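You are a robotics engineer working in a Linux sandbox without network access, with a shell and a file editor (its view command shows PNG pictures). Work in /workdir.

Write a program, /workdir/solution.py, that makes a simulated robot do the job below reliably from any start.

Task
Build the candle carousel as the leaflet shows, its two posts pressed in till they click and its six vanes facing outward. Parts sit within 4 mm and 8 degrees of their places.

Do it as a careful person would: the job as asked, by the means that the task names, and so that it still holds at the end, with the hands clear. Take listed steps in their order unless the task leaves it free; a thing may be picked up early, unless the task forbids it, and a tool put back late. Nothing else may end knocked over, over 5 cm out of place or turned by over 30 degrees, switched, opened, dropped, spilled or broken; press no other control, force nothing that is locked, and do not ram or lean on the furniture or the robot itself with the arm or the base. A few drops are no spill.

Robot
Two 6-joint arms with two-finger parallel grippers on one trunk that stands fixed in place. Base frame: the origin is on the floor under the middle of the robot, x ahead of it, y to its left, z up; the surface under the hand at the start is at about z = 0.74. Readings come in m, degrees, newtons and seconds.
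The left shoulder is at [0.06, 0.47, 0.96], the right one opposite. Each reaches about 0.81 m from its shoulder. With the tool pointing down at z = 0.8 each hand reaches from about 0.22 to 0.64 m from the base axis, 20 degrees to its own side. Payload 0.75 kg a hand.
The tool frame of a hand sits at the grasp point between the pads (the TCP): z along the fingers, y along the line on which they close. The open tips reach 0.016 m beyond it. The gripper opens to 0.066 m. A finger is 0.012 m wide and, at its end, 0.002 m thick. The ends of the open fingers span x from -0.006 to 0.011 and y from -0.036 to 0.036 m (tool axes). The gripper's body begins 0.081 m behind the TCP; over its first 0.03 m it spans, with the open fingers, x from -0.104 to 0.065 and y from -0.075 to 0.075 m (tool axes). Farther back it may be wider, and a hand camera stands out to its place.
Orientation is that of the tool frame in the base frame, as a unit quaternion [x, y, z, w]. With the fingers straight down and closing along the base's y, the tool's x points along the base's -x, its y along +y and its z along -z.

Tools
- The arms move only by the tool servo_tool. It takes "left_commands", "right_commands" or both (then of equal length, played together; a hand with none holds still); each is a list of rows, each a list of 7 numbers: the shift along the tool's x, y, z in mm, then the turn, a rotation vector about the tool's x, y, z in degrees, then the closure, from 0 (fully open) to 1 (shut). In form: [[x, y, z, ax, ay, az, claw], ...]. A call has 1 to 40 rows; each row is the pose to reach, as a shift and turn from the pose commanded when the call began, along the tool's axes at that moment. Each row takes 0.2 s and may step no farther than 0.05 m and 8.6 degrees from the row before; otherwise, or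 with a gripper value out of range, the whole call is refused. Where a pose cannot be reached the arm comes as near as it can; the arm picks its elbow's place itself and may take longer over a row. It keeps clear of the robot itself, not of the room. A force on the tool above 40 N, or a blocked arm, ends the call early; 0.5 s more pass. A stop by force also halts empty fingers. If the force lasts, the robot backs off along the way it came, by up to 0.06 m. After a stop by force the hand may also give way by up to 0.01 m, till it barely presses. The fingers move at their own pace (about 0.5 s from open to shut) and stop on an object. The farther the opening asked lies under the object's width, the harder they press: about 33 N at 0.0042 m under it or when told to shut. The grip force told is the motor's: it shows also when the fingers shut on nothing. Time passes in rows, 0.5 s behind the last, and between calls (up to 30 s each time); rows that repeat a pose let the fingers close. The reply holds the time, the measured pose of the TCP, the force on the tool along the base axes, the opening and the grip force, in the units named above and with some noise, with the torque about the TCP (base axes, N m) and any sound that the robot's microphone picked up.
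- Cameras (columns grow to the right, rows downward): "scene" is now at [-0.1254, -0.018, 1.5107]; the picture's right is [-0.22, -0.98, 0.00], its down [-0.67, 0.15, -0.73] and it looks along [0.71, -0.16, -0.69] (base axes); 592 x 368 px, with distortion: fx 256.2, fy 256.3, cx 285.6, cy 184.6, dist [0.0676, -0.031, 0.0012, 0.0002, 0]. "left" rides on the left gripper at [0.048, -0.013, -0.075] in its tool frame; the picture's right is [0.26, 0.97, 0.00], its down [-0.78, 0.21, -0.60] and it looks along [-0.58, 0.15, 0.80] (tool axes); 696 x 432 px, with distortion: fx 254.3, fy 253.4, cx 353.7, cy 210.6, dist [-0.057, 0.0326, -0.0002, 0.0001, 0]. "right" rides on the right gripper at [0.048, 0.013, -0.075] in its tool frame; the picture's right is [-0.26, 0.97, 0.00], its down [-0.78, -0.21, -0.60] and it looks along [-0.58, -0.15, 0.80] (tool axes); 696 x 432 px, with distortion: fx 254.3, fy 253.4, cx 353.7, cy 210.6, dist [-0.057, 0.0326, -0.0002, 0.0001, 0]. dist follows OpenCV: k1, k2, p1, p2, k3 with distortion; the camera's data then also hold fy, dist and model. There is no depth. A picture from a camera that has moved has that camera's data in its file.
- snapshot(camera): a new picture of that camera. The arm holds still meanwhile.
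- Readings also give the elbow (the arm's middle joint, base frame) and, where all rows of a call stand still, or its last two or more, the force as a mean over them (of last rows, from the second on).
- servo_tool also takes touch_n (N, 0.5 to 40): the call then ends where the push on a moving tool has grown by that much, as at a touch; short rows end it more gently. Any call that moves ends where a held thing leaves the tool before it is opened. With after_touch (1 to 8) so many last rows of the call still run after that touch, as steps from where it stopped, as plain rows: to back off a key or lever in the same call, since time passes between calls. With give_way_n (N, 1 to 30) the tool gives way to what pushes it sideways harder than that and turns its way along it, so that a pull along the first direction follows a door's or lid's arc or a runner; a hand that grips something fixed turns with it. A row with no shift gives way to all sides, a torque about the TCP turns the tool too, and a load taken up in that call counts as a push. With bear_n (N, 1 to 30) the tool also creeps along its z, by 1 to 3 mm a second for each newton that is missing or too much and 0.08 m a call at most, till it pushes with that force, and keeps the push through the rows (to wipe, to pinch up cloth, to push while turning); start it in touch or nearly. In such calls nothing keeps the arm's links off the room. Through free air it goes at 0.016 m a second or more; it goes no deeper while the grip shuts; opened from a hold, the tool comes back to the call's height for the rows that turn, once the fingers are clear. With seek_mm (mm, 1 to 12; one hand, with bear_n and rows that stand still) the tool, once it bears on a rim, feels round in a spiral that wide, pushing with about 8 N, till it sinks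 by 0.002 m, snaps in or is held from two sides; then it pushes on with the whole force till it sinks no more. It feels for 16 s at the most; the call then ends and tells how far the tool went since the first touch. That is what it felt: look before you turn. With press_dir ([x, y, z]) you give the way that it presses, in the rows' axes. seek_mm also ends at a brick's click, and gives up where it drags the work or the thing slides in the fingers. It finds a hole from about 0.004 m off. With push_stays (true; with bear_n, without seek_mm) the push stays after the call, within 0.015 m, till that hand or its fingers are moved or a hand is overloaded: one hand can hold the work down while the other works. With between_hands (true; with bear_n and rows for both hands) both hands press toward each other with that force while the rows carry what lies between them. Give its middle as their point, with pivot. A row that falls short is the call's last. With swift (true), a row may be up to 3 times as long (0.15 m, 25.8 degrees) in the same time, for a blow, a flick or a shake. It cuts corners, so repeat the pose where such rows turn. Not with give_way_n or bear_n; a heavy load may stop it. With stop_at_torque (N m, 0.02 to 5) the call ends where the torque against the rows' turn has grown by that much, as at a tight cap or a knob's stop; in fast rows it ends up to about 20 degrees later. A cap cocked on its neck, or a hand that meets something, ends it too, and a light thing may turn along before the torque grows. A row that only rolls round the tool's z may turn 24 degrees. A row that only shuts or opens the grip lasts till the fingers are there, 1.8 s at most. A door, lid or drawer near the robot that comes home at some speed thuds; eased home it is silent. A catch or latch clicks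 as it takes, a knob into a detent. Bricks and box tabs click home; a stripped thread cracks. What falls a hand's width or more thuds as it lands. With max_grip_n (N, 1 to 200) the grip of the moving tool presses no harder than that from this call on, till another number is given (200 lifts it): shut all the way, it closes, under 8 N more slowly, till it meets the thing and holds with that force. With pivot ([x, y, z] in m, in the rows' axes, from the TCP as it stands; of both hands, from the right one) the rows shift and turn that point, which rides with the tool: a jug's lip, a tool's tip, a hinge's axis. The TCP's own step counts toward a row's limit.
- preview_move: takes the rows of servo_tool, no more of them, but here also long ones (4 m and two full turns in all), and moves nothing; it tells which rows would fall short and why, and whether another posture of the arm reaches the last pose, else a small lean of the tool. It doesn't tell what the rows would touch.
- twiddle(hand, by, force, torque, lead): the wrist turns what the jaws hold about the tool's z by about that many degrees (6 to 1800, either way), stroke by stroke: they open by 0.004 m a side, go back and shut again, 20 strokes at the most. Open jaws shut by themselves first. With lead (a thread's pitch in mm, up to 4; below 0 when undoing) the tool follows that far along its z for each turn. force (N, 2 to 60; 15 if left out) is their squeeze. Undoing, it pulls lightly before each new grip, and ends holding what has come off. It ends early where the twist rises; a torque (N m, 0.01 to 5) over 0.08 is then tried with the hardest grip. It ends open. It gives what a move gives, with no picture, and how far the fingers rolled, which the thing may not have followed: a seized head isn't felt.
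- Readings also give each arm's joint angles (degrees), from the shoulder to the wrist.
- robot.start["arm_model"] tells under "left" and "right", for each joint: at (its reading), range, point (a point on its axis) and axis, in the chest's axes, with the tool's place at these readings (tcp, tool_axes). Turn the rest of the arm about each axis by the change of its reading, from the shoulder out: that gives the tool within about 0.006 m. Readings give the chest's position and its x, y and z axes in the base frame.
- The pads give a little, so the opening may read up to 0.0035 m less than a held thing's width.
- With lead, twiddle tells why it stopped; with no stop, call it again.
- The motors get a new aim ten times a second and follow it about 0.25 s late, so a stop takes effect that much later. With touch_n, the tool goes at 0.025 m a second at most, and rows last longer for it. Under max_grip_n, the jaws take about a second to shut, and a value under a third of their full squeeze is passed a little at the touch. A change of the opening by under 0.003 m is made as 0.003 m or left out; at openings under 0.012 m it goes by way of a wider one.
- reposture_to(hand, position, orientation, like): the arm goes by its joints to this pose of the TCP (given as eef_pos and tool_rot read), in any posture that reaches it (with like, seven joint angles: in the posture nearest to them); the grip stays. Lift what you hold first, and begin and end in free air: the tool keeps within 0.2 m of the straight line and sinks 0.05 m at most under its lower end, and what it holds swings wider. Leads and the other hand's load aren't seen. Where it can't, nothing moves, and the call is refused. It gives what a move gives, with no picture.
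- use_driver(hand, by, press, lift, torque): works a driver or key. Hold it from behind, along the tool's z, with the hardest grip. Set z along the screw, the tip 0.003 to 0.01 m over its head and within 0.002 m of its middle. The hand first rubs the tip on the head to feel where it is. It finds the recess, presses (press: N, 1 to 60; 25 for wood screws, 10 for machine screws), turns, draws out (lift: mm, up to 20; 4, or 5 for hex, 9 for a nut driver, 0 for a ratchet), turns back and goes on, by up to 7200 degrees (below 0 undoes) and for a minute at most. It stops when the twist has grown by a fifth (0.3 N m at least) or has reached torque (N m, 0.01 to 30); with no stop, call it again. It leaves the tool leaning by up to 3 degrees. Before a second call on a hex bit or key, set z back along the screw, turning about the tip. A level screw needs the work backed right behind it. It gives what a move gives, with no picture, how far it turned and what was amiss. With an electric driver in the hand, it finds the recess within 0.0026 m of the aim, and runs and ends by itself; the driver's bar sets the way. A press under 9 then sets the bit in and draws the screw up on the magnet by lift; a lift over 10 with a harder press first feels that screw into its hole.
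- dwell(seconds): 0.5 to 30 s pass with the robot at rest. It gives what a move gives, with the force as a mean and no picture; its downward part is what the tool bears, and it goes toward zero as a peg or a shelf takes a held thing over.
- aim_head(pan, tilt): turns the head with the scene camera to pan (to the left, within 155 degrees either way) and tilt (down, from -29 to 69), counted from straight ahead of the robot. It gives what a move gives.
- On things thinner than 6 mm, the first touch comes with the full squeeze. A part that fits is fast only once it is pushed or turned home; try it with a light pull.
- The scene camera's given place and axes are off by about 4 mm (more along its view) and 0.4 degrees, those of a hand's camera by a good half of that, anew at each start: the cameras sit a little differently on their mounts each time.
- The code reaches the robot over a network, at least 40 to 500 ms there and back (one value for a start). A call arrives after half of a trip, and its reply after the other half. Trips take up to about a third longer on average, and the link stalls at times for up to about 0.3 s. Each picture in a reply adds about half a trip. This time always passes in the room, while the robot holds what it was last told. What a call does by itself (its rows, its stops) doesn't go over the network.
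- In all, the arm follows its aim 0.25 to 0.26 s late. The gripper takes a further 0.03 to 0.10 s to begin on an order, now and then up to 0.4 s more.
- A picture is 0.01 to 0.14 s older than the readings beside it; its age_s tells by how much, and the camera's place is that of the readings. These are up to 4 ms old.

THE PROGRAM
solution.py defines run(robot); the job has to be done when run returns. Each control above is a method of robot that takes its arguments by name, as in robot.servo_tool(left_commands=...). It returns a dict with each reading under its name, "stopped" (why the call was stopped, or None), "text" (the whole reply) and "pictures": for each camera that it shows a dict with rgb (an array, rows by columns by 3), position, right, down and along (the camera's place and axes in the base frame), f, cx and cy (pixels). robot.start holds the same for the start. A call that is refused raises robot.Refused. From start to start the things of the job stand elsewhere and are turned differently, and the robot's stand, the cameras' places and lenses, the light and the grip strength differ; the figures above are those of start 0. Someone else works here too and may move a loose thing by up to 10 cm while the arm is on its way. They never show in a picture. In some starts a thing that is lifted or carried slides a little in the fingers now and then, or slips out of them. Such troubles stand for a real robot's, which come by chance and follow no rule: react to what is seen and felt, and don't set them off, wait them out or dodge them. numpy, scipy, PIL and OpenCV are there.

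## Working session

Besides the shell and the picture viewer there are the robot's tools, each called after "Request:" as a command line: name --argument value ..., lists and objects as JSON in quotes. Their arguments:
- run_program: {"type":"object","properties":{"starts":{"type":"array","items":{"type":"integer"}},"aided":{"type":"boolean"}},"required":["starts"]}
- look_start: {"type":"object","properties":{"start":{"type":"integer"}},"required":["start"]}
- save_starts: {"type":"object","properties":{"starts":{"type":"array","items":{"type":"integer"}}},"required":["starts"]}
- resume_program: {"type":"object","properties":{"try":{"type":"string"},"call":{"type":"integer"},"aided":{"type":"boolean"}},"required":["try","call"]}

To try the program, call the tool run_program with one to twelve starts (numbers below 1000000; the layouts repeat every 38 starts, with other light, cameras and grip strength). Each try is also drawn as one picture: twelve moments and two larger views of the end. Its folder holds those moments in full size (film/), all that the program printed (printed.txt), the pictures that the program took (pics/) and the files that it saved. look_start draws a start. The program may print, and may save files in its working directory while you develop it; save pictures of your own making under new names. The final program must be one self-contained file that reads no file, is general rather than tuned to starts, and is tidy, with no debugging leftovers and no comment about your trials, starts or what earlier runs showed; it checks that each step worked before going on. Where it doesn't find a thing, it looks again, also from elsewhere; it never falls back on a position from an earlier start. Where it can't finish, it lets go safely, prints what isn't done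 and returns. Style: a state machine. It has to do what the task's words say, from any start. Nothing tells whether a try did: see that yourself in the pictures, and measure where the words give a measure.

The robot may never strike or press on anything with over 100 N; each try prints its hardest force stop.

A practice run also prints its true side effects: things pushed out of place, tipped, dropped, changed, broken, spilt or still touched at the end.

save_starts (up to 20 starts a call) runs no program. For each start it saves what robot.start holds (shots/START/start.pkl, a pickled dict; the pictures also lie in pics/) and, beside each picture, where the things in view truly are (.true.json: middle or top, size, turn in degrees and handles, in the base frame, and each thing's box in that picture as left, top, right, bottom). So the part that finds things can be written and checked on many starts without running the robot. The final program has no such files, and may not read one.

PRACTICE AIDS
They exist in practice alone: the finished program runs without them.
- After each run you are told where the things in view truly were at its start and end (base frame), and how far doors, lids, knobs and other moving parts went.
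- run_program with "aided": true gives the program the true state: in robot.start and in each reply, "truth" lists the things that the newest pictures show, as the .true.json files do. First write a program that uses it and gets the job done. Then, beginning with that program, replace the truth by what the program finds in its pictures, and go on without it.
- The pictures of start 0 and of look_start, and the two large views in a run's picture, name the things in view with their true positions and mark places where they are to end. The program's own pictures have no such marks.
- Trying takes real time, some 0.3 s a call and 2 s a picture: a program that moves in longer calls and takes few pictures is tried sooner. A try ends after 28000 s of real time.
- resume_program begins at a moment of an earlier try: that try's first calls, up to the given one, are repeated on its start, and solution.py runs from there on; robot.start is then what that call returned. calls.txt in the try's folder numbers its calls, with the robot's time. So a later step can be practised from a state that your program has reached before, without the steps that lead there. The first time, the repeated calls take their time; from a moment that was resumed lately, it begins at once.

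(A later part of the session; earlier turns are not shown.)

```bash
cd /workdir; cat src/f_plan.py src/g_shop.py
```

```text
# ----------------------------------------------------------------------------- grasps and room to move

TIP = np.array([2.0, 0, 16]) * MM  # the middle of the fingertips in the tool frame
BACK_OFF = 0.04
PLAY = 0.011                       # how much wider than a thing the fingers open
TURNS = pose(turn(Z, np.arange(24) * 15 * DEG))
SYMMETRY = dict(tealight=TURNS, post=TURNS, rotor=TURNS, tree=TURNS, hub=TURNS, bridge=TURNS[::12], vane=TURNS[:1])
Grasp = collections.namedtuple("Grasp", "T width cost firm")


def pinches(point, width, tilts, depths, R=np.eye(3), cost=0.0, firm=True, sides=(0,)):
    """Tool poses that close along R's y on a point, leaning from R's -z, with the tips `depths` mm past it."""
    for tilt, depth, side in itertools.product(tilts, depths, sides):
        axes = R @ turn(Y, tilt * DEG) @ turn(Z, side * DEG) @ DOWN
        T = pose(axes, np.array(point) * MM - axes @ (TIP - Z * depth * MM))
        yield Grasp(T, width * MM, cost + 0.15 * (max(depths) - depth) + 0.3 * abs(tilt) / 90, firm)


def grasps_of(kind):
    slight, steep, any_way = np.arange(-50, 51, 10), np.arange(-60, 61, 15), np.arange(-180, 180, 20)
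    across, both = turn(Z, 90 * DEG), (0, 180)
    if kind == "tealight":
        found = [*pinches((0, 0, 10), 38, slight, (1, 3)),
                 *pinches((0, 0, 6), 38, 180 + slight, (2,), firm=False)]
    elif kind == "post":
        found = [g for z in (35, 60, 85, 105) for g in pinches((0, 0, z), 16, any_way, (6,))]
    elif kind == "rotor":
        found = [g for z in (50, 85) for g in pinches((0, 0, z), 14, any_way, (6,))]
    elif kind == "tree":
        found = [*pinches((0, 0, 24), 19, any_way, (5,)), *pinches((0, 0, 12), 23, any_way, (2,), cost=0.5)]
    elif kind == "bridge":
        found = [g for y in (-50, -25, 0, 25, 50)
                 for g in pinches((0, y, 4.4), 24, steep, (2,), across, abs(y) / 50, sides=both)]
    elif kind == "hub":
        found = [*pinches((0, 0, 24), 19.2, np.arange(-70, 71, 10), (5,)),
                 *pinches((34, 0, 7.6), 15.2, (60, 90, 120), (4,), turn(X, 90 * DEG), 1.0, False, both)]
    else:
        found = [*pinches((0, 0, 28), 11.7, slight, (5,), sides=both),
                 *pinches((0, 0, 24), 11.7, any_way[np.abs(any_way) > 50], (4,), cost=0.5, firm=False, sides=both)]
        for x in (32, 50):
            found += pinches((x, 0, BLADE_HEIGHT), 2, any_way, (3,), BLADE @ turn(X, 90 * DEG), 0.5, False, both)
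    return Grasp(*map(np.array, zip(*found)))


GRASPS = {kind: grasps_of(kind) for kind in SHAPES}


def clearance(shape, T, obstacles, far):
    """For each pose of a shape, how far it stays from the obstacles, up to `far`."""
    least = np.full(len(T), far)
    for body in obstacles:
        local = inv(body.T) @ T
        near = np.flatnonzero(body.shape.distance(apply(local, shape.middle), shape.radius + far) < shape.radius + far)
        for some in np.array_split(near, 1 + len(near) // 100) if len(near) else ():
            distance = body.shape.distance(apply(local[some], shape.skin).reshape(-1, 3), far)
            least[some] = np.minimum(least[some], distance.reshape(len(some), -1).min(1))
    return least


def hand_room(T, opening, obstacles, far):
    apart = np.multiply.outer(opening * np.ones(len(T)) / 2, Y)
    room = clearance(PALM, T, obstacles, far + 5 * MM) - 5 * MM
    for shape, side in zip(FINGERS, (1, -1)):
        on = room > 0
        room[on] = np.minimum(room[on], clearance(shape, T[on] @ pose(p=side * apart[on]), obstacles, far))
    return room


def arm_room(arm, q, opening, obstacles, far, load=None):
    """How far the arm, and a part that it holds, stay from the obstacles at each posture."""
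    upper, fore, tool = arm.links(q)
    room = hand_room(tool, opening, obstacles, far)
    for shape, T in [(FOREARM, fore), (UPPER_ARM, upper)] + ([(load.shape, tool @ load.grasp)] if load else []):
        on = room > 0
        room[on] = np.minimum(room[on], clearance(shape, T[on], obstacles, far))
    return room


def strain(q):
    """How awkward postures are: stretched, with the wrist straight or twisted, or near a joint's end."""
    q = q / DEG
    cost = (np.maximum(42 - q[..., 2], 0) / 14) ** 2 + (np.maximum(32 - q[..., 4], 0) / 12) ** 2
    cost += (q[..., 3] / 90) ** 2 + (q[..., 5] / 200) ** 2 + (np.maximum(np.abs(q[..., 5]) - 145, 0) / 15) ** 2
    return np.nan_to_num(cost + (np.maximum(q[..., 4] - 105, 0) / 10) ** 2, nan=np.inf)


def backed(T, by=BACK_OFF):
    return T @ pose(p=-Z * by)


def reaching(arm, shape, places, grasps, rise, obstacles):
    """The cost of each grasp (rows) on a part at each place (columns).

    The hand has to get there open, straight along its fingers, and to move the part by `rise`.
    """
    T = places[None] @ grasps.T[:, None]
    q = arm.solve(np.stack([T, backed(T, BACK_OFF / 2), backed(T), shifted(T, rise)], 2))
    cost = strain(q).max(2) + 0.5 * strain(q[:, :, 0])
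    cost[~(np.abs(q - q[:, :, :1]).max((2, 3)) < 50 * DEG)] = np.inf
    opening = np.broadcast_to(grasps.width[:, None] + PLAY, cost.shape)
    cost[hand_room(grasps.T, opening[:, 0], [Body(shape, np.eye(4))], 2 * MM) < 0.5 * MM] = np.inf
    for stage, least in enumerate((0.6 * MM, 2 * MM, 5 * MM, 2 * MM)):
        on = np.isfinite(cost)
        room = arm_room(arm, q[:, :, stage][on], opening[on], obstacles, least + 4 * MM)
        cost[on] += np.where(room > least, ((least + 4 * MM - room) / (4 * MM)) ** 2, np.inf)
    return cost


def route(arm, goal, obstacles, margin=0.015):
    """Joint postures that lead the arm clear of the obstacles to a goal, or None."""
    chance = np.random.default_rng(0)
    at_ends = arm_room(arm, np.array([arm.q, goal]), arm.opening, obstacles, margin, arm.held)
    ends = arm.tool(np.array([arm.q, goal]))[:, :3, 3]

    def clear(a, b):
        q = np.linspace(a, b, 2 + int(np.abs(b - a) @ [0.6, 0.6, 0.45, 0.2, 0.2, 0.12] / 0.014))[1:]
        from_ends = norm(arm.tool(q)[:, None, :3, 3] - ends)
        needed = np.minimum((0.8 * at_ends - 1 * MM + 0.1 * from_ends).min(1), 0.9 * margin)
        return all(np.all(arm_room(arm, q[k::4], arm.opening, obstacles, margin, arm.held) > needed[k::4])
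                   for k in range(min(4, len(q))))

    if clear(arm.q, goal):
        return [goal]
    for attempt in range(120):
        lifts = np.outer(chance.uniform(0.3, 1, 2) * min(12 + 4 * attempt, 55), [0, -1, 0.4, 0, 0.3, 0])
        stray = chance.normal(size=(2, 6)) * np.array([0.3, 0.3, 0.4, 0.3, 0.4, 0.3]) * min(attempt, 60)
        first, second = np.clip(np.array([arm.q, goal]) + (lifts + stray) * DEG, *LIMITS)
        if clear(second, goal) and clear(arm.q, first) and clear(first, second):
            return next(path for path in ([first, goal], [second, goal], [first, second, goal])
                        if len(path) == 3 or clear(arm.q, path[0]) and clear(path[0], goal))
    return None


def facing(point, distances, elevations, rolls=(0, 45, -45, 90, -90, 180)):
    """Tool poses from which the hand's camera sees a point beyond the fingertips."""
    ways = itertools.product(np.arange(0, 360, 20), elevations, rolls, distances)
    azimuth, elevation, roll, distance = np.array(list(ways), float).T
    R = euler("ZYZ", azimuth * DEG, (elevation - 90) * DEG, roll * DEG) @ DOWN
    return pose(R, point - (R @ np.c_[0.02 + 0 * distance, 0 * distance, distance][..., None])[..., 0])


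# ----------------------------------------------------------------------------- the workshop

class Trouble(Exception):
    """A step went wrong in a way that a fresh look may mend."""


class Part(Body):
    def __init__(self, kind, T):
        super().__init__(SHAPES[kind], T)
        self.kind = kind
        self.grasp = None  # its pose in the frame of the tool that holds it
        self.seat = None   # where it has been built in


def best_of(view, P, tangent, weight, cameras, slack):
    """The camera pose under which edge points best meet the picture's edges."""
    normal = view.normals(P, tangent)[1]
    scores = [view.response(view.project(P, some)[0], normal, slack, 0.25) @ weight
              for some in np.array_split(cameras, 1 + len(cameras) // 500)]
    return cameras[np.argmax(np.concatenate(scores))]


def grid(*spans):
    """All combinations of values, each given as (half its range, its step)."""
    return np.array(list(itertools.product(*(np.arange(-half, half + step / 2, step) for half, step in spans))))


class Workshop:
    """The robot and what it knows of the bench."""

    def __init__(self, robot):
        self.robot = robot
        self.arms = [Arm(robot, side) for side in SHOULDERS]
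        self.kit, self.room = Body(KIT, np.eye(4)), Body(ROOM, np.eye(4))
        self.base = Body(DECK, np.eye(4))
        self.parts = []

    def other(self, arm):
        return self.arms[arm is self.arms[0]]

    def carry(self):
        for arm in self.arms:
            if arm.held:
                arm.held.T = arm.tool() @ arm.held.grasp

    def things(self, *without):
        self.carry()
        return [self.kit, self.room, self.base] + [part for part in self.parts if part not in without]

    def obstacles(self, arm, *without):
        return self.things(arm.held, *without) + self.other(arm).bodies()

    def screen(self, view, doubt=0.0):
        """Tells a view where the robot stands in it; `doubt` widens the other arm's share."""
        for arm in self.arms:
            for body in arm.bodies():
                own = view.arm is arm
                if not own or body.shape in FINGERS:
                    body.halo += 0 if own else doubt
                    view.screens.append(body)
        view.screens.append(self.base)

    def find_kit(self):
        """Finds the mat with the base in the head's picture and makes that the world frame."""
        view = View(self.robot.snapshot(camera="scene")["pictures"]["scene"], hold=holding(4, 0.4))
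        eye, start = view.T, pose(p=(0.48, 0, MAT_HEIGHT))
        kit = Body(KIT, start)
        _, P, tangent, weight = view.edges_of(kit)
        view.free &= ~view.covered([body for arm in self.arms for body in arm.bodies()], 6)
        x, y, spin = grid((0.15, 0.01), (0.3, 0.01), (18 * DEG, 3 * DEG)).T
        cameras = start @ inv(pose(turn(Z, spin), start[:3, 3] + np.c_[x, y, 0 * x])) @ eye
        found = eye @ inv(best_of(view, P[::3], tangent[::3], weight[::3], cameras, 3)) @ start
        kit = Body(KIT, found, holding((20, 20, 2), (0.1, 0.1, 5)))
        fit([view], [kit], reaches=(6, 4, 3, 2, 2, 2))
        if agreement([view], kit)[0] < 0.45:
            return False
        self.base.T = inv(kit.T)
        for arm in self.arms:
            arm.stand = self.base.T @ arm.shoulder
        return True

    def overview(self):
        picture = self.robot.snapshot(camera="scene")["pictures"]["scene"]
        view = View(picture, self.base.T @ camera_pose(picture), holding(4, 0.4))
        self.screen(view, 5 * MM)
        fit([view], [self.kit], self.things(self.room), (4, 3, 2, 2))
        view.hold = None
        return view

    def shoot(self, arm):
        """A picture of a hand's camera, placed by the kit in it, which also teaches the arm its errors."""
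        picture = self.robot.snapshot(camera=arm.side)["pictures"][arm.side]
        arm.q = joints_for(inv(arm.shoulder) @ camera_pose(picture) @ inv(arm.mount))
        expected, J = arm.camera(arm.q)
        spread = np.sqrt(np.diag(J @ arm.doubt @ J.T))
        lost = spread[3:].max() > 0.4 * DEG
        view = View(picture, expected, holding(3 + 2 * spread[:3] / MM, 0.6 + 2 * spread[3:] / DEG), arm)
        self.screen(view, 4 * self.other(arm).vagueness())
        if lost:
            fingers, view.screens = view.screens, []
            P, tangent, weight = view.edges_of(self.kit)[1:]
            view.free &= ~view.covered(fingers, 10)
            for slack, span, step in ((4, min(3 * spread[3:].max() / DEG, 9), 1), (2, 1, 0.5)):
                swing = turn(grid((span, step), (span, step), (span, 2 * step)) * DEG)
                view.T = best_of(view, P[::2], tangent[::2], weight[::2], view.T @ pose(swing), slack)
        known = [part for part in self.things() if isinstance(part, Part)]
        fit([view], [self.kit], known, (12, 10, 8, 6, 4, 3, 2, 2) if lost else (4, 3, 2, 2))
        share, count = agreement([view], self.kit, known)
        view.hold = None
        if share > 0.6 and count > 100:
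            arm.learn(arm.q, view.T, view.spread)
            expected = arm.camera(arm.q)[0]
            view.T = nudged(expected, STEADINESS @ np.linalg.solve(STEADINESS + view.spread, gap(view.T, expected)))
        else:
            view.T = expected
        view.screens = []
        self.screen(view, 4 * self.other(arm).vagueness())
        return view

    def travel(self, arm, q, *without):
        path = route(arm, q, self.obstacles(arm, *without))
        if path is None:
            raise Trouble(f"the {arm.side} arm finds no way")
        arm.follow(path, 0.7 if arm.held else 1.0)
        if arm.reply["stopped"]:
            raise Trouble(f"the {arm.side} arm was stopped")

    def park(self, arm):
        if np.abs(arm.q - arm.rest).max() > 10 * DEG:
            self.travel(arm, arm.rest)

    def vantage(self, arm, marks, distances, elevations, unlike=(), without=(), more=()):
        """The posture from which the arm's camera best sees some points, or None."""
        point = marks.mean(0)
        T = facing(point, distances, elevations)
        q = arm.solve(T)
        eye = apply(T, arm.lens()[:3, 3])
        cost = 0.5 * strain(q) + 5 * norm(eye - point) + 0.2 * norm(q - arm.q)
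        for seen_from in unlike:
            cost += 2 * np.sum(unit(eye - point) * unit(seen_from - point), 1) ** 4
        few = np.argsort(np.nan_to_num(cost, nan=np.inf))[:min(np.isfinite(cost).sum(), 400)]
        obstacles = self.obstacles(arm) + list(more)
        few = few[arm_room(arm, q[few], arm.opening, obstacles, 0.03, arm.held) > 0.025]
        best, least = None, np.inf
        for i in few[:80]:
            if cost[i] < least:
                hidden = np.zeros(len(marks), bool)
                for body in obstacles:
                    if body not in without:
                        hidden |= body.shape.hides(apply(inv(body.T), marks), apply(inv(body.T), eye[i]), body.halo)
                if cost[i] + 6 * hidden.mean() < least:
                    best, least = q[i], cost[i] + 6 * hidden.mean()
        return best

    def calibrate(self, arm):
        """Shows the arm's camera the arm's side of the bench from many postures."""
        side = np.sign(SHOULDERS[arm.side][1])
        views = []
        tour = [(0, 130, 0), (-130, 40, 45), (-130, 170, -45), (-110, 310, 90), (20, 320, 0), (150, 290, -45),
                (60, 200, -90), (-60, 220, 180)]
        for x, y, roll in tour:
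            T = facing(np.array([x, side * y, 0]) * MM, (0.26 if len(arm.sightings) < 2 else 0.2,), (50, 65, 80), (roll,))
            q = arm.solve(T)
            cost = strain(q) + (T[:, 2, 2] + 1) * 3
            cost[arm_room(arm, np.nan_to_num(q), arm.opening, self.obstacles(arm), 0.05) < 0.04] = np.inf
            if np.isfinite(cost.min()):
                self.travel(arm, q[np.argmin(cost)])
                views.append(self.shoot(arm))
        return views
```

```bash
cd /workdir; cat dev/spy.py dev/x.py dev/e3.py dev/build.py dev/lib2.py dev/an7.py dev/an8.py dev/plot.py dev/mont.py
```

```text
import pickle, time, os, traceback, copy
np.set_printoptions(precision=2, suppress=True, linewidth=200)
U = np.array([MM] * 3 + [DEG] * 3)
class Spy:
    """dev: logs every call"""
    def __init__(s, robot):
        s.r, s.start, s.n, s.log, s.Refused, s.t, s.truth = robot, robot.start, 0, [], robot.Refused, 0, robot.start.get('truth')
    def __getattr__(s, name):
        if name.startswith('__'): raise AttributeError(name)
        def call(**kw):
            out = getattr(s.r, name)(**kw); s.n += 1; s.t = out.get('time_s', s.t)
            if out.get('truth'): s.truth = out['truth']
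            s.log.append((s.n, name, kw, {k: v for k, v in out.items() if k not in ('pictures',)}))
            extra = [l for l in out['text'].split('\n') if l and l.split(':')[0].replace('left_', '').replace('right_', '') not in
                     ('time_s', 'eef_pos', 'tool_rot', 'contact_force', 'wrist_torque', 'grip_width', 'grasp_force', 'joint angles', 'elbow', 'mean force', 'chest position', 'chest axes', 'head pan, tilt') and 'allow a turn' not in l]
            if extra and name != 'snapshot': print(f'   [{s.n}] {name}:', ' | '.join(extra)[:400])
            return out
        return call
def overlay(v, bodies, others=(), s=2, crop=None, flip=True):
    im = cv2.resize(v.rgb[..., ::-1], None, fx=s, fy=s, interpolation=cv2.INTER_CUBIC)
    for b in bodies:
        _, P, t, w = v.edges_of(b, (*bodies, *others))
        for (u, vv), ww in zip((v.project(P)[0] + .5) * s - .5, w): cv2.circle(im, (int(u * 16), int(vv * 16)), 16 if s > 1.5 else 10, (255, 0, 255) if ww > .5 else (255, 100, 0), -1, cv2.LINE_AA, 4)
    if crop is not None:
        c, r = crop; c = np.clip(np.array(c), r, v.size - r); im = im[int((c[1] - r) * s):int((c[1] + r) * s), int((c[0] - r) * s):int((c[0] + r) * s)]
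    return im[::-1, ::-1].copy() if flip else im
SHOTS = {}
_shoot = Workshop.shoot
def shoot(self, arm):
    v = _shoot(self, arm); v.n = self.robot.n
    SHOTS[v.n] = dict(side=arm.side, T=v.T.copy(), q=arm.q.copy(), tool=arm.tool(), opening=arm.opening, parts=[(p.kind, p.T.copy()) for p in self.parts],
                      screens=[([*FINGERS, PALM, UPPER_ARM, FOREARM, DECK].index(b.shape), b.T.copy(), b.halo) for b in v.screens])
    return v
Workshop.shoot = shoot
def dump(shop):
    st = dict(base=shop.base.T, arms=[{k: v for k, v in a.__dict__.items() if k not in ('robot', 'held', 'reply')} for a in shop.arms],
              parts=[(p.kind, p.T, p.grasp, [a.held is p for a in shop.arms]) for p in shop.parts])
    pickle.dump(st, open(f'state_{shop.robot.n:04d}.pkl', 'wb')); print(f'state {shop.robot.n} t={shop.robot.t}')
def restore(shop, path):
    st = pickle.load(open(path, 'rb')); shop.base.T = st['base']
    for a, d in zip(shop.arms, st['arms']): a.__dict__.update(d)
    for kind, T, grasp, held in st['parts']:
        p = Part(kind, T); p.grasp = grasp; shop.parts.append(p)
        for a, h in zip(shop.arms, held):
            if h: a.held = p
def finish(robot):
    pickle.dump(dict(calls=robot.log, shots=SHOTS), open('log.pkl', 'wb'))
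NAME = {'red tealight': 'tealight', 'carousel rotor': 'rotor', 'little tree': 'tree', 'bridge bar': 'bridge', 'vane hub': 'hub', 'carousel vane': 'vane', 'carousel post': 'post'}
def truth_parts(shop, truth):
    """upright parts from the truth"""
    by = [t for t in truth if t['name'] == 'bridge bar'][0]['centre']; o = np.array([by[0] - .11, by[1] + .225, .749])
    for t in truth:
        k = NAME[t['name']]
        if t['tilt'] > 3: continue
        p = np.array(t['centre']) - o; p[2] = t['foot_top_z'][0] - .749
        if k == 'vane': p[0] -= .031
        shop.parts.append(Part(k, pose(turn(Z, (t['yaw'] + (90 if k == 'bridge' else 0)) * DEG), p)))
        if k == 'post': shop.parts.append(Part(k, pose(p=p - Y * .05)))
def setup(robot):
    robot = Spy(robot); shop = Workshop(robot)
    for arm in shop.arms: arm.follow([arm.rest])
    robot.aim_head(pan=0, tilt=52); shop.find_kit(); truth_parts(shop, robot.truth)
    for arm in shop.arms: shop.calibrate(arm); shop.park(arm)
    dump(shop); return robot, shop
def refit(part, views, shop, hold, reaches=(6, 4, 3, 2, 2)):
    part.prior, part.hold = part.T.copy(), hold
    fit(views, [part], shop.things(shop.room, part), reaches); part.hold = None
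    print(f'  fit {part.kind} n={[v.n for v in views]} moved', gap(part.T, part.prior) / U, 'sd', np.sqrt(np.diag(part.spread)) / U, 'agree %.2f %d' % agreement(views, part, shop.things(shop.room)))
def inhand(arm, views, shop):
    p = arm.held; shop.carry(); T = arm.tool()
    p.prior, p.hold = p.T.copy(), holding((2, .6, 2), (2, 5, 2), T[:3, :3], apply(T, TIP - Z * .004) - p.T[:3, 3])
    others = shop.things(shop.room, p); fit(views, [p], others, (8, 6, 4, 3, 2, 2)); p.hold = None
    g = inv(T) @ p.T; tip = apply(inv(p.grasp), TIP)
    print(f'  inhand {p.kind} n={[v.n for v in views]} slid', (apply(g, tip) - TIP) / MM, turn_of(g[:3, :3] @ p.grasp[:3, :3].T) / DEG, 'sd', np.sqrt(np.diag(p.spread)) / U, 'agree %.2f %d' % agreement(views, p, others), 'open', arm.opening)
    p.grasp = g
def pick(shop, arm, part, seats, rise=.03, force=200, only=None):
    g = GRASPS[part.kind]; sym = SYMMETRY[part.kind]; shop.park(shop.other(arm)); obs = shop.things(part)
    a = reaching(arm, part.shape, part.T @ sym, g, Z * rise, obs)
    b = reaching(arm, part.shape, np.concatenate([s @ sym for s in seats]), g, Z * rise, obs).min(1) if seats else 0
    c = a + (g.cost + b + np.where(g.firm | (not seats), 0, np.inf) + (0 if only is None else np.where(only(g), 0, np.inf)))[:, None]; i, k = np.unravel_index(np.argmin(c), c.shape)
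    G = sym[k] @ g.T[i]; print('pick', part.kind, arm.side, 'cost', c[i, k], 'tip', apply(g.T[i], TIP) / MM, 'z', g.T[i][:3, 2], 'x', g.T[i][:3, 0])
    if not np.isfinite(c[i, k]): raise Trouble('no grasp')
    shop.travel(arm, arm.solve(backed(part.T @ G))); arm.grip(g.width[i] + PLAY + .008)
    v = shop.shoot(arm); refit(part, [v], shop, holding((2, 2, .5), (1, 1, 5)))
    G = nudged(part.T, np.r_[0, 0, 0, 0, 0, 0]) @ G
    arm.grip(g.width[i] + PLAY); arm.line(backed(G, .012)); arm.line(G, .15); print('  at grasp', gap(arm.tool(), G) / U); arm.settle(G, 1.2 * MM, 2); print('  at grasp', gap(arm.tool(), G) / U)
    arm.grip(0, force); print('  closed', arm.opening, arm.reply[arm.side + '_grasp_force'], gap(arm.tool(), G) / U)
    part.grasp = inv(arm.tool()) @ part.T; arm.held = part
    T = shifted(arm.tool(), Z * rise); arm.line(T, .15); print('  lifted', gap(arm.tool(), T) / U, arm.opening)
    inhand(arm, [shop.shoot(arm)], shop)
def marks(part, n=60):
    P = part.shape.skin; return apply(part.T, P[::len(P) // n])
def show(shop, arm, tilts=(0,)):
    part = arm.held; o = shop.other(arm); sg = np.sign(SHOULDERS[arm.side][1])
    for tilt in tilts:
        R = euler('ZXZ', *np.meshgrid(np.arange(0, 360, 30) * DEG * (tilt != 0), [tilt * DEG], np.arange(0, 360, 30) * DEG)).reshape(-1, 3, 3)
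        T = pose(R, np.array([-.11, sg * .0, .23]) - R @ part.shape.middle); q = arm.solve(T @ inv(part.grasp)); c = strain(q) + (3 * sg * R[:, 1, 2] * -1 if tilt else 0)
        c[arm_room(arm, np.nan_to_num(q), arm.opening, shop.things(part), .03, part) < .025] = np.inf
        if not np.isfinite(c.min()): continue
        shop.park(o); shop.travel(arm, q[np.argmin(c)]); shop.carry(); V = [shop.shoot(arm)]
        low = apply(part.T, part.shape.skin[part.shape.skin[:, 2] < .035][::20])
        for el in ((0, 10), (20, 40), (10, 30, 50)):
            qv = shop.vantage(o, low, (.07, .1), el, [v.T[:3, 3] for v in V], [part], [part])
            if qv is not None: shop.travel(o, qv); V.append(shop.shoot(o))
        inhand(arm, V, shop)
    shop.park(o)
def place(shop, arm, seat, depth, spin=True, observer=True, target=None, offset=0, extra=.003):
    """seat: function giving the pose; depth: how far above the seat the peg is free"""
    part = arm.held; sym = SYMMETRY[part.kind]; o = shop.other(arm); shop.park(o)
    g = Grasp(inv(part.grasp)[None], np.array([arm.opening]), 0, 0); c = reaching(arm, Shape0, seat() @ sym, g, Z * (depth + .01), shop.things(part))[0]; k = np.argmin(c); print('place', part.kind, 'cost', c[k])
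    goal = lambda h: shifted(seat() @ sym[k], Z * h + offset) @ inv(part.grasp)
    shop.travel(arm, arm.solve(goal(depth + .025))); arm.line(goal(depth + .008)); shop.carry(); V = [shop.shoot(arm)]
    if observer:
        P = np.vstack([apply(part.T, part.shape.skin[part.shape.skin[:, 2] < .015][::10]), apply(seat(), Z * depth + TURNS[:, :3, 0] * .005) + Z * .001])
        qv = shop.vantage(o, P, (.08, .12, .18, .25), (15, 30, 45), [V[0].T[:3, 3]], [part], [part])
        if qv is not None: shop.travel(o, qv); V.append(shop.shoot(o))
    inhand(arm, V, shop)
    if target is not None: refit(target, V, shop, holding(1, (2, 2, 8)))
    def off(): shop.carry(); return gap(part.T, seat() @ sym[k]) / U
    for attempt in range(4):
        arm.line(goal(depth + .004), .1); print('  above', off())
        arm.line(goal(depth + .0015), .1, boldness=.85); print('  above', off())
        arm.line(goal(depth - .004), .04, touching=True); e = off(); print('  enter', e, arm.reply[arm.side + '_contact_force'])
        if e[2] < depth / MM - 1.8: break
        shop.shoot(arm); arm.line(goal(depth + .008), .1)
    if depth > .005: arm.line(goal(-extra), .08, touching=True); print('  down', off(), arm.reply[arm.side + '_contact_force'])
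    shop.shoot(arm)
    return off
def release(shop, arm):
    part = arm.held; shop.carry(); arm.held = None; T = arm.tool(); arm.grip(arm.opening + PLAY + .002); print('  sprang', gap(arm.tool(), T) / U)
    arm.line(backed(T)); V = [shop.shoot(arm)]; o = shop.other(arm)
    if np.abs(o.q - o.rest).max() > .2: V.append(shop.shoot(o))
    refit(part, V, shop, holding(3, 4)); print('  rests at', gap(part.T, np.eye(4))[:3] / MM, part.T[:3, 2] / DEG); dump(shop)
Shape0 = Shape(1); Shape0.solid(corners(900, 901, 900, 901, 900, 901)); Shape0.done()
def P(x, y, z, a=0): return pose(turn(Z, a * DEG), np.array([x, y, z]) * MM)
def press(shop, arm, off, forces=(5, 10, 15, 20, 25, 30)):
    q = arm.q.copy(); J = jacobian(q); base = q + lead(q, arm.slack)
    for f in forces:
        arm.send(np.linspace(arm.aim, base + J[:3].T @ (-Z * f) / STIFFNESS, 4)[1:].tolist() + [base + J[:3].T @ (-Z * f) / STIFFNESS] * 2)
        print('  press', f, off(), 'F', arm.reply[arm.side + '_contact_force'], arm.reply.get(arm.side + '_mean force'), 'dq', (arm.q - q) / DEG)
        if arm.reply['stopped']: break
    shop.shoot(arm); arm.send(np.linspace(arm.aim, arm.q + lead(arm.q, 0), 4)[1:]); arm.slack *= 0; print('  eased', off())
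def run(robot):
    try:
        robot, shop = setup(robot); L, R = shop.arms
        of = lambda k: [p for p in shop.parts if p.kind == k]
        tl = sorted(of('tealight'), key=lambda p: -p.T[1, 3])[0]; seat = P(*RECESSES[2], 13)
        pick(shop, L, tl, [seat], force=10); show(shop, L); place(shop, L, lambda: seat, .004); release(shop, L)
        for post, hole in zip(of('post')[::-1], POST_HOLES[::-1]):
            seat = P(*hole, 5.7); pick(shop, L, post, [seat])
            if hole[1] < 0: show(shop, L)
            off = place(shop, L, lambda: seat, .0113); press(shop, L, off); release(shop, L)
        ro = of('rotor')[0]; seat = P(0, 0, 3); pick(shop, L, ro, [seat], .035); show(shop, L); place(shop, L, lambda: seat, .014, extra=.006); release(shop, L)
    except Exception: traceback.print_exc(file=__import__('sys').stdout)
    finish(robot)
import sys,glob
s=''.join(open(f).read().rstrip('\n')+'\n\n\n' for f in sorted(glob.glob('/workdir/src/[a-z]_*.py'))).rstrip('\n')+'\n'
for a in sys.argv[1:]: s+='\n\n'+open(f'/workdir/dev/{a}.py').read()
open('/workdir/solution.py','w').write(s); compile(s,'s','exec'); print(len(s.splitlines()),'lines')
import sys,pickle,json,time,os,glob
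sys.path.insert(0,'/workdir/dev')
for f in sorted(glob.glob('/workdir/src/[a-y]_*.py')): exec(compile(open(f).read(),f,'exec'))
from mont import mont
np.set_printoptions(precision=2,suppress=True,linewidth=200)
U=np.array([MM]*3+[DEG]*3)
def overlay(v,bodies,others=(),s=2,crop=None,flip=True):
    im=cv2.resize(v.rgb[...,::-1],None,fx=s,fy=s,interpolation=cv2.INTER_CUBIC)
    for b in bodies:
        _,P,t,w=v.edges_of(b,(*bodies,*others))
        for (u,vv),ww in zip((v.project(P)[0]+.5)*s-.5,w): cv2.circle(im,(int(u*16),int(vv*16)),16 if s>1.5 else 10,(255,0,255) if ww>.5 else (255,100,0),-1,cv2.LINE_AA,4)
    if crop is not None:
        c,r=crop; c=np.clip(np.array(c),r,v.size-r); im=im[int((c[1]-r)*s):int((c[1]+r)*s),int((c[0]-r)*s):int((c[0]+r)*s)]
    return im[::-1,::-1].copy() if flip else im
exec(open('dev/lib2.py').read())
from plot import panel
from scipy.optimize import least_squares
def load(run,side):
    L=pickle.load(open(f'runs/{run}/log.pkl','rb'))['calls']; st=pickle.load(open(f"shots/{int(run.split('start')[1])%38}/start.pkl",'rb'))
    sh=pose(p=SHOULDERS[side]); rd=lambda r: joints_for(inv(sh)@pose(Rotation.from_quat(r[side+'_tool_rot']).as_matrix(),r[side+'_eef_pos']))
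    q=rd(st); C=links(q+sag(q))[2]; Q=[];CC=[];end=[];QA=[]
    for n,name,kw,r in L:
        if name=='servo_tool' and side+'_commands' in kw:
            row=np.array(kw[side+'_commands']); Cs=C@pose(turn(row[:,3:6]*DEG),row[:,:3]*MM); C=Cs[-1]; Q.append(rd(r)); CC+=list(Cs); end.append(len(CC)-1)
            QA.append(np.array(r[side+'_joint angles'])[[0,1,3,4,5,6]]*DEG*([-1,1,1,-1,1,-1] if side=='left' else 1))
    return q,np.array(Q),np.array(CC),np.array(end),np.array(QA)
def grav(q):
    upper,fore,tool=links(q); e=fore[:,:3,3]; w=tool[:,:3,3]-tool[:,:3,2]*HAND
    R4=fore[:,:3,:3]@turn(Z,q[:,3])
    ax=[None,upper[:,:3,1],upper[:,:3,1],fore[:,:3,2],R4[:,:,1],tool[:,:3,2]]; pt=[0,0*e,e,w,w,w]
    M=[(1,.8,e*.6),(2,.75,(e+w)/2),(5,.85,w+tool[:,:3,2]*.085-tool[:,:3,0]*.008)]
    return np.array([0*q[:,0]]+[sum(m*9.81*np.sum(ax[j]*np.cross(c-pt[j],-Z),1) for k,m,c in M if j<=k) for j in range(1,6)]).T
def model(x,q0,CC):
    c=joints_for(nudged(pose(p=[.3,0,0]),x[:6]*U)@pose(p=[-.3,0,0])@CC); c=np.where(np.isnan(c),np.roll(c,2,0),c); g=grav(np.nan_to_num(c)); d=(x[6:12]+x[18:24]*abs(g))*DEG; c=c+x[12:18]*g*DEG
    q=q0.copy(); out=[]
    for ck,dk in zip(c,d): q=np.clip(q,ck-dk,ck+dk); out.append(q)
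    return np.array(out),c
if __name__=='__main__':
  for st in (36,11,26):
    for side in SHOULDERS:
        q0,Q,CC,end,QA=load(f'010_start{st}',side)
        x0=np.r_[np.zeros(6),FRICTION/DEG,0,.25,.25,1,1,1,np.zeros(6)]
        f=lambda x:np.r_[np.nan_to_num((model(x,q0,CC)[0][end]-Q).ravel()/DEG),(x-x0)*.1]
        x=least_squares(f,x0,loss='soft_l1',f_scale=.15,max_nfev=12).x; m,c=model(x,q0,CC); r=(Q-m[end])/DEG
        print(st,side,'off',x[:6],'d',x[6:12],'g',x[12:18],'dg',x[18:24],'\n     rms',np.nanstd(r,0),'diff',np.nanstd(np.diff(r,axis=0),0),'ik-vs-read',np.std((Q-QA)/DEG,0))
        if st==36 and side=='left':
            E=(c[end]-Q)/DEG; dQ=np.r_[Q[:1]*0,np.diff(Q,axis=0)]/DEG; k=np.arange(len(Q)); ims=[]
            for j in range(6):
                up,dn=dQ[:,j]>.15,dQ[:,j]<-.15
                ims.append(panel([(k,E[:,j],(170,)*3,'l'),(k,(c[end]-m[end])[:,j]/DEG,(0,200,0),'l'),(k[up],E[up,j],(0,0,255)),(k[dn],E[dn,j],(255,0,0))],title=f'J{j+1}'))
            cv2.imwrite('pics/m.png',np.vstack(ims))
import sys; sys.argv=['x']; exec(open('dev/an7.py').read().split("if __name__")[0])
x=np.r_[0,0,4.8,0,0,0, .14,.55,.4,.18,.24,.2, 0,.17,.1,.6,.45,.6, 0,.075,0,0,0,0]
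RR=[];ST=[];CT=[]
for st in (36,11,26):
    for side in SHOULDERS:
        q0,Q,CC,end,QA=load(f'010_start{st}',side)
        def f(y): return np.nan_to_num((model(np.r_[y,x[6:]],q0,CC)[0][end]-Q).ravel()/DEG)
        y=least_squares(f,x[:6],loss='soft_l1',f_scale=.15,max_nfev=6,diff_step=1e-3).x; m,c=model(np.r_[y,x[6:]],q0,CC)
        r=gap(links(Q)[2],links(np.nan_to_num(m[end]))[2])/U; n=np.diff(np.r_[-1,end]); step=gap(CC[end],CC[np.maximum(end-1,0)])/U; tot=gap(CC[end],CC[np.maximum(end-n,0)])/U
        print(st,side,y,'cart rms',r.std(0),'diff',np.diff(r,axis=0)[n[1:]<6].std(0))
        if st==36 and side=='left':
            for k in range(40,72): print(k,n[k],'dcmd',(c[end[k]]-c[end[k-1]])/DEG,'dq',(Q[k]-Q[k-1])/DEG,'e',(c[end[k]]-Q[k])/DEG,'r',r[k])
        RR.append((Q-m[end])/DEG); CT.append(r); ST.append(np.c_[step,n])
RR=np.vstack(RR); CT=np.vstack(CT); ST=np.vstack(ST); ok=np.isfinite(RR).all(1)&(abs(RR).max(1)<2)&(ST[:,6]<6)
print(np.corrcoef(RR[ok].T)); print(np.corrcoef(CT[ok].T,np.tanh(ST[ok,:6].T/[[1],[1],[1],[.2],[.2],[.2]]))[:6])
import numpy as np,cv2
def panel(series,w=1400,h=200,title='',xr=None,yr=None):
    im=np.full((h,w,3),255,np.uint8)
    xs=np.concatenate([np.asarray(s[0],float) for s in series]); ys=np.concatenate([np.asarray(s[1],float) for s in series])
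    x0,x1=xr or (np.nanmin(xs),np.nanmax(xs)); y0,y1=yr or (np.nanmin(ys),np.nanmax(ys))
    f=lambda x,y:(int(40+(x-x0)/(x1-x0+1e-9)*(w-50)),int(h-15-(y-y0)/(y1-y0+1e-9)*(h-30)))
    for y in np.linspace(y0,y1,5): cv2.line(im,f(x0,y),f(x1,y),(225,)*3); cv2.putText(im,f'{y:.2f}',(0,f(x0,y)[1]+3),0,.33,(0,0,0))
    for x in np.linspace(x0,x1,7): cv2.putText(im,f'{x:.1f}',(f(x,y0)[0]-12,h-3),0,.33,(0,0,0))
    for s in series:
        P=[f(x,y) for x,y in zip(s[0],s[1]) if np.isfinite(x+y)]
        if len(s)>3: cv2.polylines(im,[np.array(P)],False,s[2],1,cv2.LINE_AA)
        else:
            for p in P: cv2.circle(im,p,2,s[2],-1,cv2.LINE_AA)
    cv2.putText(im,title,(50,12),0,.45,(0,0,0)); return im
import sys,cv2,numpy as np
def mont(files,out,cols=2,scale=1.0,flip=True):
    ims=[]
    for f in files:
        a=cv2.imread(f) if isinstance(f,str) else f
        if flip and isinstance(f,str) and ('left' in f or 'right' in f): a=a[::-1,::-1].copy()
        a=cv2.resize(a,None,fx=scale,fy=scale,interpolation=cv2.INTER_CUBIC if scale>1 else cv2.INTER_AREA)
        if isinstance(f,str): cv2.putText(a,f.split('/')[-1],(4,14),0,0.5,(255,0,255),1)
        ims.append(a)
    h=max(a.shape[0] for a in ims); w=max(a.shape[1] for a in ims)
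    rows=(len(ims)+cols-1)//cols
    M=np.zeros((rows*h,cols*w,3),np.uint8)
    for i,a in enumerate(ims): M[(i//cols)*h:(i//cols)*h+a.shape[0],(i%cols)*w:(i%cols)*w+a.shape[1]]=a
    cv2.imwrite(out,M)
if __name__=='__main__':
    mont(sys.argv[4:],sys.argv[1],int(sys.argv[2]),float(sys.argv[3]))
```

View /workdir/start0/pics/000_scene.png

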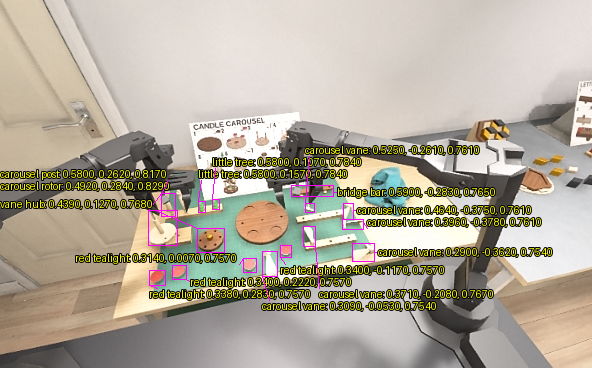

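```bash
cd /workdir; ls runs/012_start36 runs/012_start36/pics | head -80; ls pics | head -100; python dev/mont.py pics/m.png 2 1.0 runs/012_start36/pics/07[7-9]*.png runs/012_start36/pics/08[0-3]*.png
```

```text
runs/012_start36:
calls.txt
film
film.png
log.pkl
pics
printed.txt
solution.py
state_0038.pkl
state_0062.pkl
state_0124.pkl
state_0172.pkl
state_0222.pkl

runs/012_start36/pics:
000_left.json
000_left.png
000_right.json
000_right.png
000_scene.json
000_scene.png
005_scene.json
005_scene.png
008_left.json
008_left.png
010_left.json
010_left.png
013_left.json
013_left.png
015_left.json
015_left.png
018_left.json
018_left.png
020_left.json
020_left.png
023_left.json
023_left.png
025_left.json
025_left.png
029_right.json
029_right.png
032_right.json
032_right.png
034_right.json
034_right.png
037_right.json
037_right.png
039_right.json
039_right.png
042_right.json
042_right.png
044_right.json
044_right.png
047_right.json
047_right.png
052_left.json
052_left.png
062_left.json
062_left.png
066_left.json
066_left.png
069_right.json
069_right.png
073_left.json
073_left.png
077_left.json
077_left.png
078_right.json
078_right.png
084_left.json
084_left.png
093_left.json
093_left.png
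097_left.json
097_left.png
100_right.json
100_right.png
103_right.json
103_right.png
105_right.json
m.png
m2.png[ WARN:0@0.031] global loadsave.cpp:275 findDecoder imread_('runs/012_start36/pics/08[0-3]*.png'): can't open/read file: check file path/integrity
Traceback (most recent call last):
  File "/workdir/dev/mont.py", line 16, in <module>
    mont(sys.argv[4:],sys.argv[1],int(sys.argv[2]),float(sys.argv[3]))
    ~~~~^^^^^^^^^^^^^^^^^^^^^^^^^^^^^^^^^^^^^^^^^^^^^^^^^^^^^^^^^^^^^^
  File "/workdir/dev/mont.py", line 7, in mont
    a=cv2.resize(a,None,fx=scale,fy=scale,interpolation=cv2.INTER_CUBIC if scale>1 else cv2.INTER_AREA)
cv2.error: OpenCV(4.12.0) /io/opencv/modules/imgproc/src/resize.cpp:4208: error: (-215:Assertion failed) !ssize.empty() in function 'resize'
```

```bash
cd /workdir; cat runs/012_start36/printed.txt | cut -c1-260 | head -190
```

```text
state 38 t=71.8
pick tealight left cost 0.42907767000830443 tip [0.17 0.   9.02] z [ 0.17  0.   -0.98] x [-0.98  0.   -0.17]
  fit tealight n=[41] moved [ 0.39  0.29 -0.07 -0.18  0.04  0.  ] sd [0.34 0.38 0.46 0.92 0.95 5.  ] agree 0.89 55
  at grasp [ 0.6  -0.5   0.99  0.25  0.01 -0.16]
  at grasp [-2.91  3.94 -3.44  0.7   0.38 -0.18]
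  closed 0.0367 9.2 [-3.61  5.26 -3.54  0.8   0.32 -0.01]
  lifted [-0.82  0.35 -0.99  0.31  0.49 -0.09] 0.0367
  inhand tealight n=[49] slid [ 0.22 -1.17  1.85] [ 0.64 -0.27  1.35] sd [0.52 0.67 0.8  1.53 1.52 1.91] agree 0.70 45 open 0.0367
place tealight cost 0.3096012832864277
  inhand tealight n=[52, 54] slid [ 0.83 -0.7  -1.24] [1.13 0.74 0.62] sd [0.33 0.3  0.31 1.11 1.27 1.88] agree 0.76 88 open 0.0367
  above [-0.85  1.82  7.45  0.48  0.25  0.08]
  above [-1.89  2.58  3.25  0.54  0.35 -0.01]
  enter [ 1.98 -3.18  1.34 -0.65 -0.46 -0.33] [-1.6, 1.8, 3.4]
  sprang [-0.3   0.2  -0.37 -0.08  0.   -0.12]
  fit tealight n=[61, 62] moved [-1.42  2.65 -0.29  0.43  0.62 -0.03] sd [0.44 0.46 0.41 1.63 1.87 4.  ] agree 0.82 73
  rests at [-57.3   39.89  13.  ] [ 0.02  0.15 57.3 ]
state 62 t=111.2
pick post left cost 2.3332207141009373 tip [ -5.2   0.  102. ] z [-0.87  0.   -0.5 ] x [-0.5   0.    0.87]
  fit post n=[66] moved [-0.19  0.03 -0.03  0.28 -0.12  0.  ] sd [0.74 0.56 0.47 0.32 0.4  5.  ] agree 0.92 102
  at grasp [ 1.59  0.07  0.48 -0.37 -0.21 -0.08]
  at grasp [ 0.4  -0.81  0.48 -0.36 -0.38  0.03]
  closed 0.0144 33.4 [-0.81 -0.36 -0.5  -0.08 -0.48 -0.14]
  lifted [-2.6   0.5  -5.22  0.41  0.58  0.07] 0.0144
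  inhand post n=[74] slid [ 0.04 -0.05 -0.14] [-0.65  0.75 -1.04] sd [2.71 1.   1.02 0.53 1.33 1.98] agree 0.95 56 open 0.0144
  inhand post n=[77, 79, 81, 83] slid [ 0.62 -0.32 -1.89] [ 0.11 -0.24  0.3 ] sd [0.21 0.22 0.23 0.18 0.15 2.  ] agree 0.71 319 open 0.0144
place post cost 1.2176232538810485
  inhand post n=[88, 90] slid [-0.55  0.06  1.39] [0.08 0.32 0.05] sd [0.6  1.08 0.68 0.68 0.42 1.98] agree 0.83 156 open 0.0144
  above [ 0.37  0.09 17.25  0.28 -0.21  0.04]
  above [ 0.01 -0.83 11.46 -0.12  0.26 -0.24]
  enter [ 0.   -0.88 10.85 -0.33 -0.27  0.41] [1.4, -1.5, 2.7]
  above [-0.2  -0.76 16.06 -0.05  0.07 -0.43]
  above [ 0.7   0.73 15.94 -0.05  0.19  0.11]
  enter [ 0.54 -0.47 12.56 -0.44 -0.25  0.37] [0.0, -1.5, 1.9]
  above [-0.1  -1.46 20.51 -0.33 -0.07 -0.02]
  above [ 0.44 -0.08 12.67 -0.27 -0.2   0.32]
  enter [-0.25 -0.46 11.02  0.06 -0.07 -0.2 ] [-4.7, 9.4, 4.2]
  above [ 0.02  0.92 15.35  0.22  0.21  0.12]
  above [ 0.95 -1.78 16.48 -0.47 -0.2  -0.06]
  enter [ 0.01 -0.92 12.43 -0.25 -0.43 -0.29] [-1.6, 6.5, 4.4]
  down [ 3.03 -4.44 12.32 -0.56 -0.77 -0.17] [-5.8, 12.1, 6.3]
  press 5 [ 2.23 -4.42 12.79 -1.03  0.38  0.21] F [-0.8, 6.4, 7.3] [-1.09, 6.08, 7.42] dq [ 0.26 -0.1  -0.42 -2.51  0.19  1.52]
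  press 10 [ 0.47 -4.64 12.64 -1.77  1.55  1.11] F [3.1, -0.9, 12.9] [2.04, -0.17, 13.59] dq [ 0.36 -0.13 -0.71 -4.03  0.61  1.48]
  press 15 [-2.81 -4.59 12.4  -2.36  2.95  2.06] F [2.6, -2.3, 19.3] [2.89, -0.68, 19.3] dq [ 0.39 -0.22 -1.03 -6.03  1.29  1.82]
  press 20 [-12.37  -3.23   1.42  -3.43   6.05   3.66] F [1.4, -1.9, 22.7] [2.15, -1.58, 21.41] dq [ 0.42 -0.25 -0.01 -8.49  1.43  0.48]
  press 25 [-17.68  -2.36  -1.71  -3.68   7.67   4.33] F [-0.7, 5.8, 25.1] [-0.68, 5.96, 25.06] dq [  0.43  -0.39   0.18 -10.55   1.82   0.94]
  press 30 [-28.82   0.29 -16.36  -4.11  10.98   5.84] F [-0.6, 3.3, 26.2] [-0.5, 3.14, 25.8] dq [  0.46  -0.01   0.99 -13.58   2.07   0.43]
  eased [-28.13   1.95 -15.46  -3.88  10.97   6.13]
  sprang [-0.08 -0.6   0.7  -0.37  0.02 -0.05]
  fit post n=[123, 124] moved [ 1.01 -0.62  0.44 -0.7  -1.33  0.24] sd [1.26 1.5  0.59 1.1  0.87 3.93] agree 0.22 165
  rests at [-27.12 -70.67  -9.32] [ 9.34  5.15 56.29]
state 124 t=243.8
pick post left cost 0.07425269796970564 tip [ 2.05  0.   99.36] z [ 0.34  0.   -0.94] x [-0.94  0.   -0.34]
  fit post n=[128] moved [ 0.1   0.39 -0.03 -0.08 -0.29  0.  ] sd [0.65 0.42 0.47 0.26 0.41 5.  ] agree 0.84 102
  at grasp [ 0.01  0.94  0.69 -0.07 -0.2   0.  ]
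  at grasp [ 0.01  0.94  0.69 -0.07 -0.2   0.  ]
  closed 0.0144 33.2 [ 1.12  0.14  0.99 -0.21 -0.42 -0.25]
  lifted [-0.31 -0.44 -2.44  0.26  0.65 -0.05] 0.0144
  inhand post n=[134] slid [ 0.4   0.19 -0.1 ] [ 0.18 -1.11  0.1 ] sd [0.58 0.33 0.7  0.24 0.52 1.96] agree 0.83 93 open 0.0144
place post cost 0.0014627630708510687
  inhand post n=[137, 139] slid [-0.17  0.52  0.48] [0.08 0.15 0.18] sd [0.3  0.37 0.4  0.28 0.29 1.99] agree 0.83 163 open 0.0144
  above [ 1.61  2.05 15.07  0.47 -0.11 -0.05]
  above [-0.23  1.16 11.77  0.1  -0.08  0.02]
  enter [-0.02 -1.48 10.26 -0.32 -0.18  0.05] [-3.7, 3.9, 4.0]
  above [-2.14  0.77 11.89  0.08  0.17 -0.02]
  above [ 0.18 -1.59 18.47 -0.31 -0.18 -0.08]
  enter [ 1.22 -0.32 10.88 -0.11 -0.1   0.46] [-6.0, 5.6, 1.9]
  above [ 1.99  2.12 14.87  0.29 -0.38  0.42]
  above [-0.42 -1.23 15.98 -0.27 -0.08 -0.09]
  enter [ 0.43 -2.39 10.99 -0.51 -0.24 -0.46] [1.1, -1.4, 3.8]
  above [-1.52  1.78 12.9   0.25  0.36  0.1 ]
  above [-1.1   1.27 12.1   0.09  0.16 -0.15]
  enter [ 0.91 -1.12 11.67 -0.2  -0.23 -0.07] [-0.9, 2.3, 2.3]
  down [ 0.43 -2.66  0.76 -0.55 -0.46  0.04] [1.6, -1.5, 8.1]
  press 5 [ 0.15 -2.54  0.66 -0.6  -0.32 -0.1 ] F [0.2, -0.2, 9.5] [1.16, -0.53, 9.81] dq [ 0.02 -0.07  0.2  -0.14 -0.09  0.16]
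  press 10 [-1.69 -1.25  0.07 -0.46 -0.01 -0.23] F [4.9, -4.4, 16.9] [4.08, -3.74, 16.46] dq [ 0.05 -0.2   0.49 -0.36  0.07  0.38]
  press 15 [-4.65  2.14 -1.6   0.08  0.55  0.18] F [3.0, -2.6, 17.8] [3.2, -2.96, 17.9] dq [ 0.04 -0.26  0.74 -0.27  0.65 -0.06]
  press 20 [-8.38  5.34 -6.51  0.51  1.39  0.33] F [3.7, -2.2, 16.3] [6.6, -5.8, 18.05] dq [ 0.14 -0.06  1.14 -0.63  0.93 -0.02]
   [166] servo_tool: stopped in row 5 (left hand): the held thing left the tool; the commanded pose is now the measured one
  press 25 [-29.46  26.73 -47.4    4.8    5.53   0.37] F [-0.2, 0.1, 1.8] [1.25, -0.36, 1.47] dq [ 0.11  2.99  2.53 -0.91  2.45  0.05]
  eased [-30.16  26.42 -47.57   4.74   5.67   0.35]
  sprang [-0.2   0.4  -0.2   0.15  0.06  0.  ]
  fit post n=[171, 172] moved [-0.73 -0.18  0.19  0.67  0.93  0.01] sd [1.8  1.59 0.96 1.   1.08 3.96] agree 0.28 121
  rests at [-30.89  98.24 -41.67] [ 6.6  -5.37 56.66]
state 172 t=326.2
pick rotor left cost 1.1125373947564778 tip [-3.86  0.   45.4 ] z [-0.64  0.   -0.77] x [-0.77  0.    0.64]
  fit rotor n=[176] moved [ 0.43  1.06 -0.15 -0.11 -0.04  0.04] sd [0.31 0.22 0.39 0.12 0.33 0.78] agree 0.94 125
  at grasp [-0.27  0.92 -0.05 -0.07  0.03 -0.28]
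  at grasp [-0.27  0.92 -0.05 -0.07  0.03 -0.28]
  closed 0.0126 32.8 [-0.77  0.13  0.35 -0.35 -0.16 -0.15]
  lifted [ 0.18 -0.27 -1.84 -0.    0.12  0.04] 0.0126
  inhand rotor n=[182] slid [ 0.5   0.55 -0.31] [ 0.29 -0.23  0.08] sd [0.37 0.24 0.47 0.14 0.24 1.07] agree 0.89 78 open 0.0126
  inhand rotor n=[184, 186, 188, 190] slid [0.36 0.1  1.09] [ 0.12 -0.43  0.3 ] sd [0.2  0.18 0.13 0.11 0.16 0.7 ] agree 0.66 393 open 0.0126
place rotor cost 0.76375661154725
  inhand rotor n=[194, 196] slid [0.36 0.06 0.49] [-0.74  1.04 -0.39] sd [0.65 0.57 0.33 0.36 0.41 1.82] agree 0.18 246 open 0.0126
  above [ 4.08 -5.03 30.33 -0.99 -0.95  0.02]
   [198] servo_tool: heard: snap
  above [ 3.39 -4.17 29.13 -1.45 -1.    0.14]
  enter [ 2.36 -2.23 27.89 -0.59 -0.33  0.06] [-9.2, 10.1, 27.3]
  above [ 3.09 -2.88 28.21 -0.77 -0.92 -0.14]
  above [ 3.43 -3.78 28.71 -1.28 -0.76  0.32]
   [204] servo_tool: stops so far: 1, the hardest at 43 N | stopped in row 7 (left hand): the force on the tool passed its limit at 43 N (the readings are from after the stop); the commanded pose is now the measured one
  enter [ 4.19 -4.36 29.85 -1.56 -0.99  0.41] [-3.5, 3.8, 4.2]
   [206] servo_tool: stops so far: 1, the hardest at 43 N
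   [207] servo_tool: stops so far: 1, the hardest at 43 N
  above [ 3.9  -4.01 29.77 -1.46 -0.73  0.4 ]
   [208] servo_tool: stops so far: 1, the hardest at 43 N
  above [ 3.47 -2.63 28.95 -0.77 -0.92 -0.14]
   [209] servo_tool: stops so far: 1, the hardest at 43 N
  enter [ 5.06 -4.7  29.46 -1.46 -1.09  0.36] [-0.9, 5.5, 33.3]
   [211] servo_tool: stops so far: 1, the hardest at 43 N
   [212] servo_tool: stops so far: 1, the hardest at 43 N
  above [ 3.91 -2.93 29.08 -0.84 -1.15 -0.05]
   [213] servo_tool: stops so far: 1, the hardest at 43 N
  above [ 3.32 -3.12 29.13 -1.03 -0.71  0.22]
   [214] servo_tool: stops so far: 2, the hardest at 46 N | stopped in row 8 (left hand): the force on the tool passed its limit at 46 N (the readings are from after the stop); the commanded pose is now the measured one
  enter [ 3.19 -3.94 30.36 -1.65 -0.67  0.12] [-5.7, 5.1, 1.4]
   [216] servo_tool: stops so far: 2, the hardest at 46 N
   [217] servo_tool: stops so far: 2, the hardest at 46 N
  down [ 8.   -8.66 30.84 -2.69 -1.87  0.65] [-1.6, 5.7, 27.5]
   [219] servo_tool: stops so far: 2, the hardest at 46 N
  sprang [ 0.25  0.17  0.4   0.12  0.09 -0.13]
   [220] servo_tool: stops so far: 2, the hardest at 46 N
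  fit rotor n=[221, 222] moved [ 0.76 -0.46 -0.06 -0.25 -0.13 -2.29] sd [0.41 0.55 0.33 0.37 0.34 1.8 ] agree 0.20 292
  rests at [ 8.36 -9.3  33.49] [-1.95  3.02 57.18]
state 222 t=431.3
```

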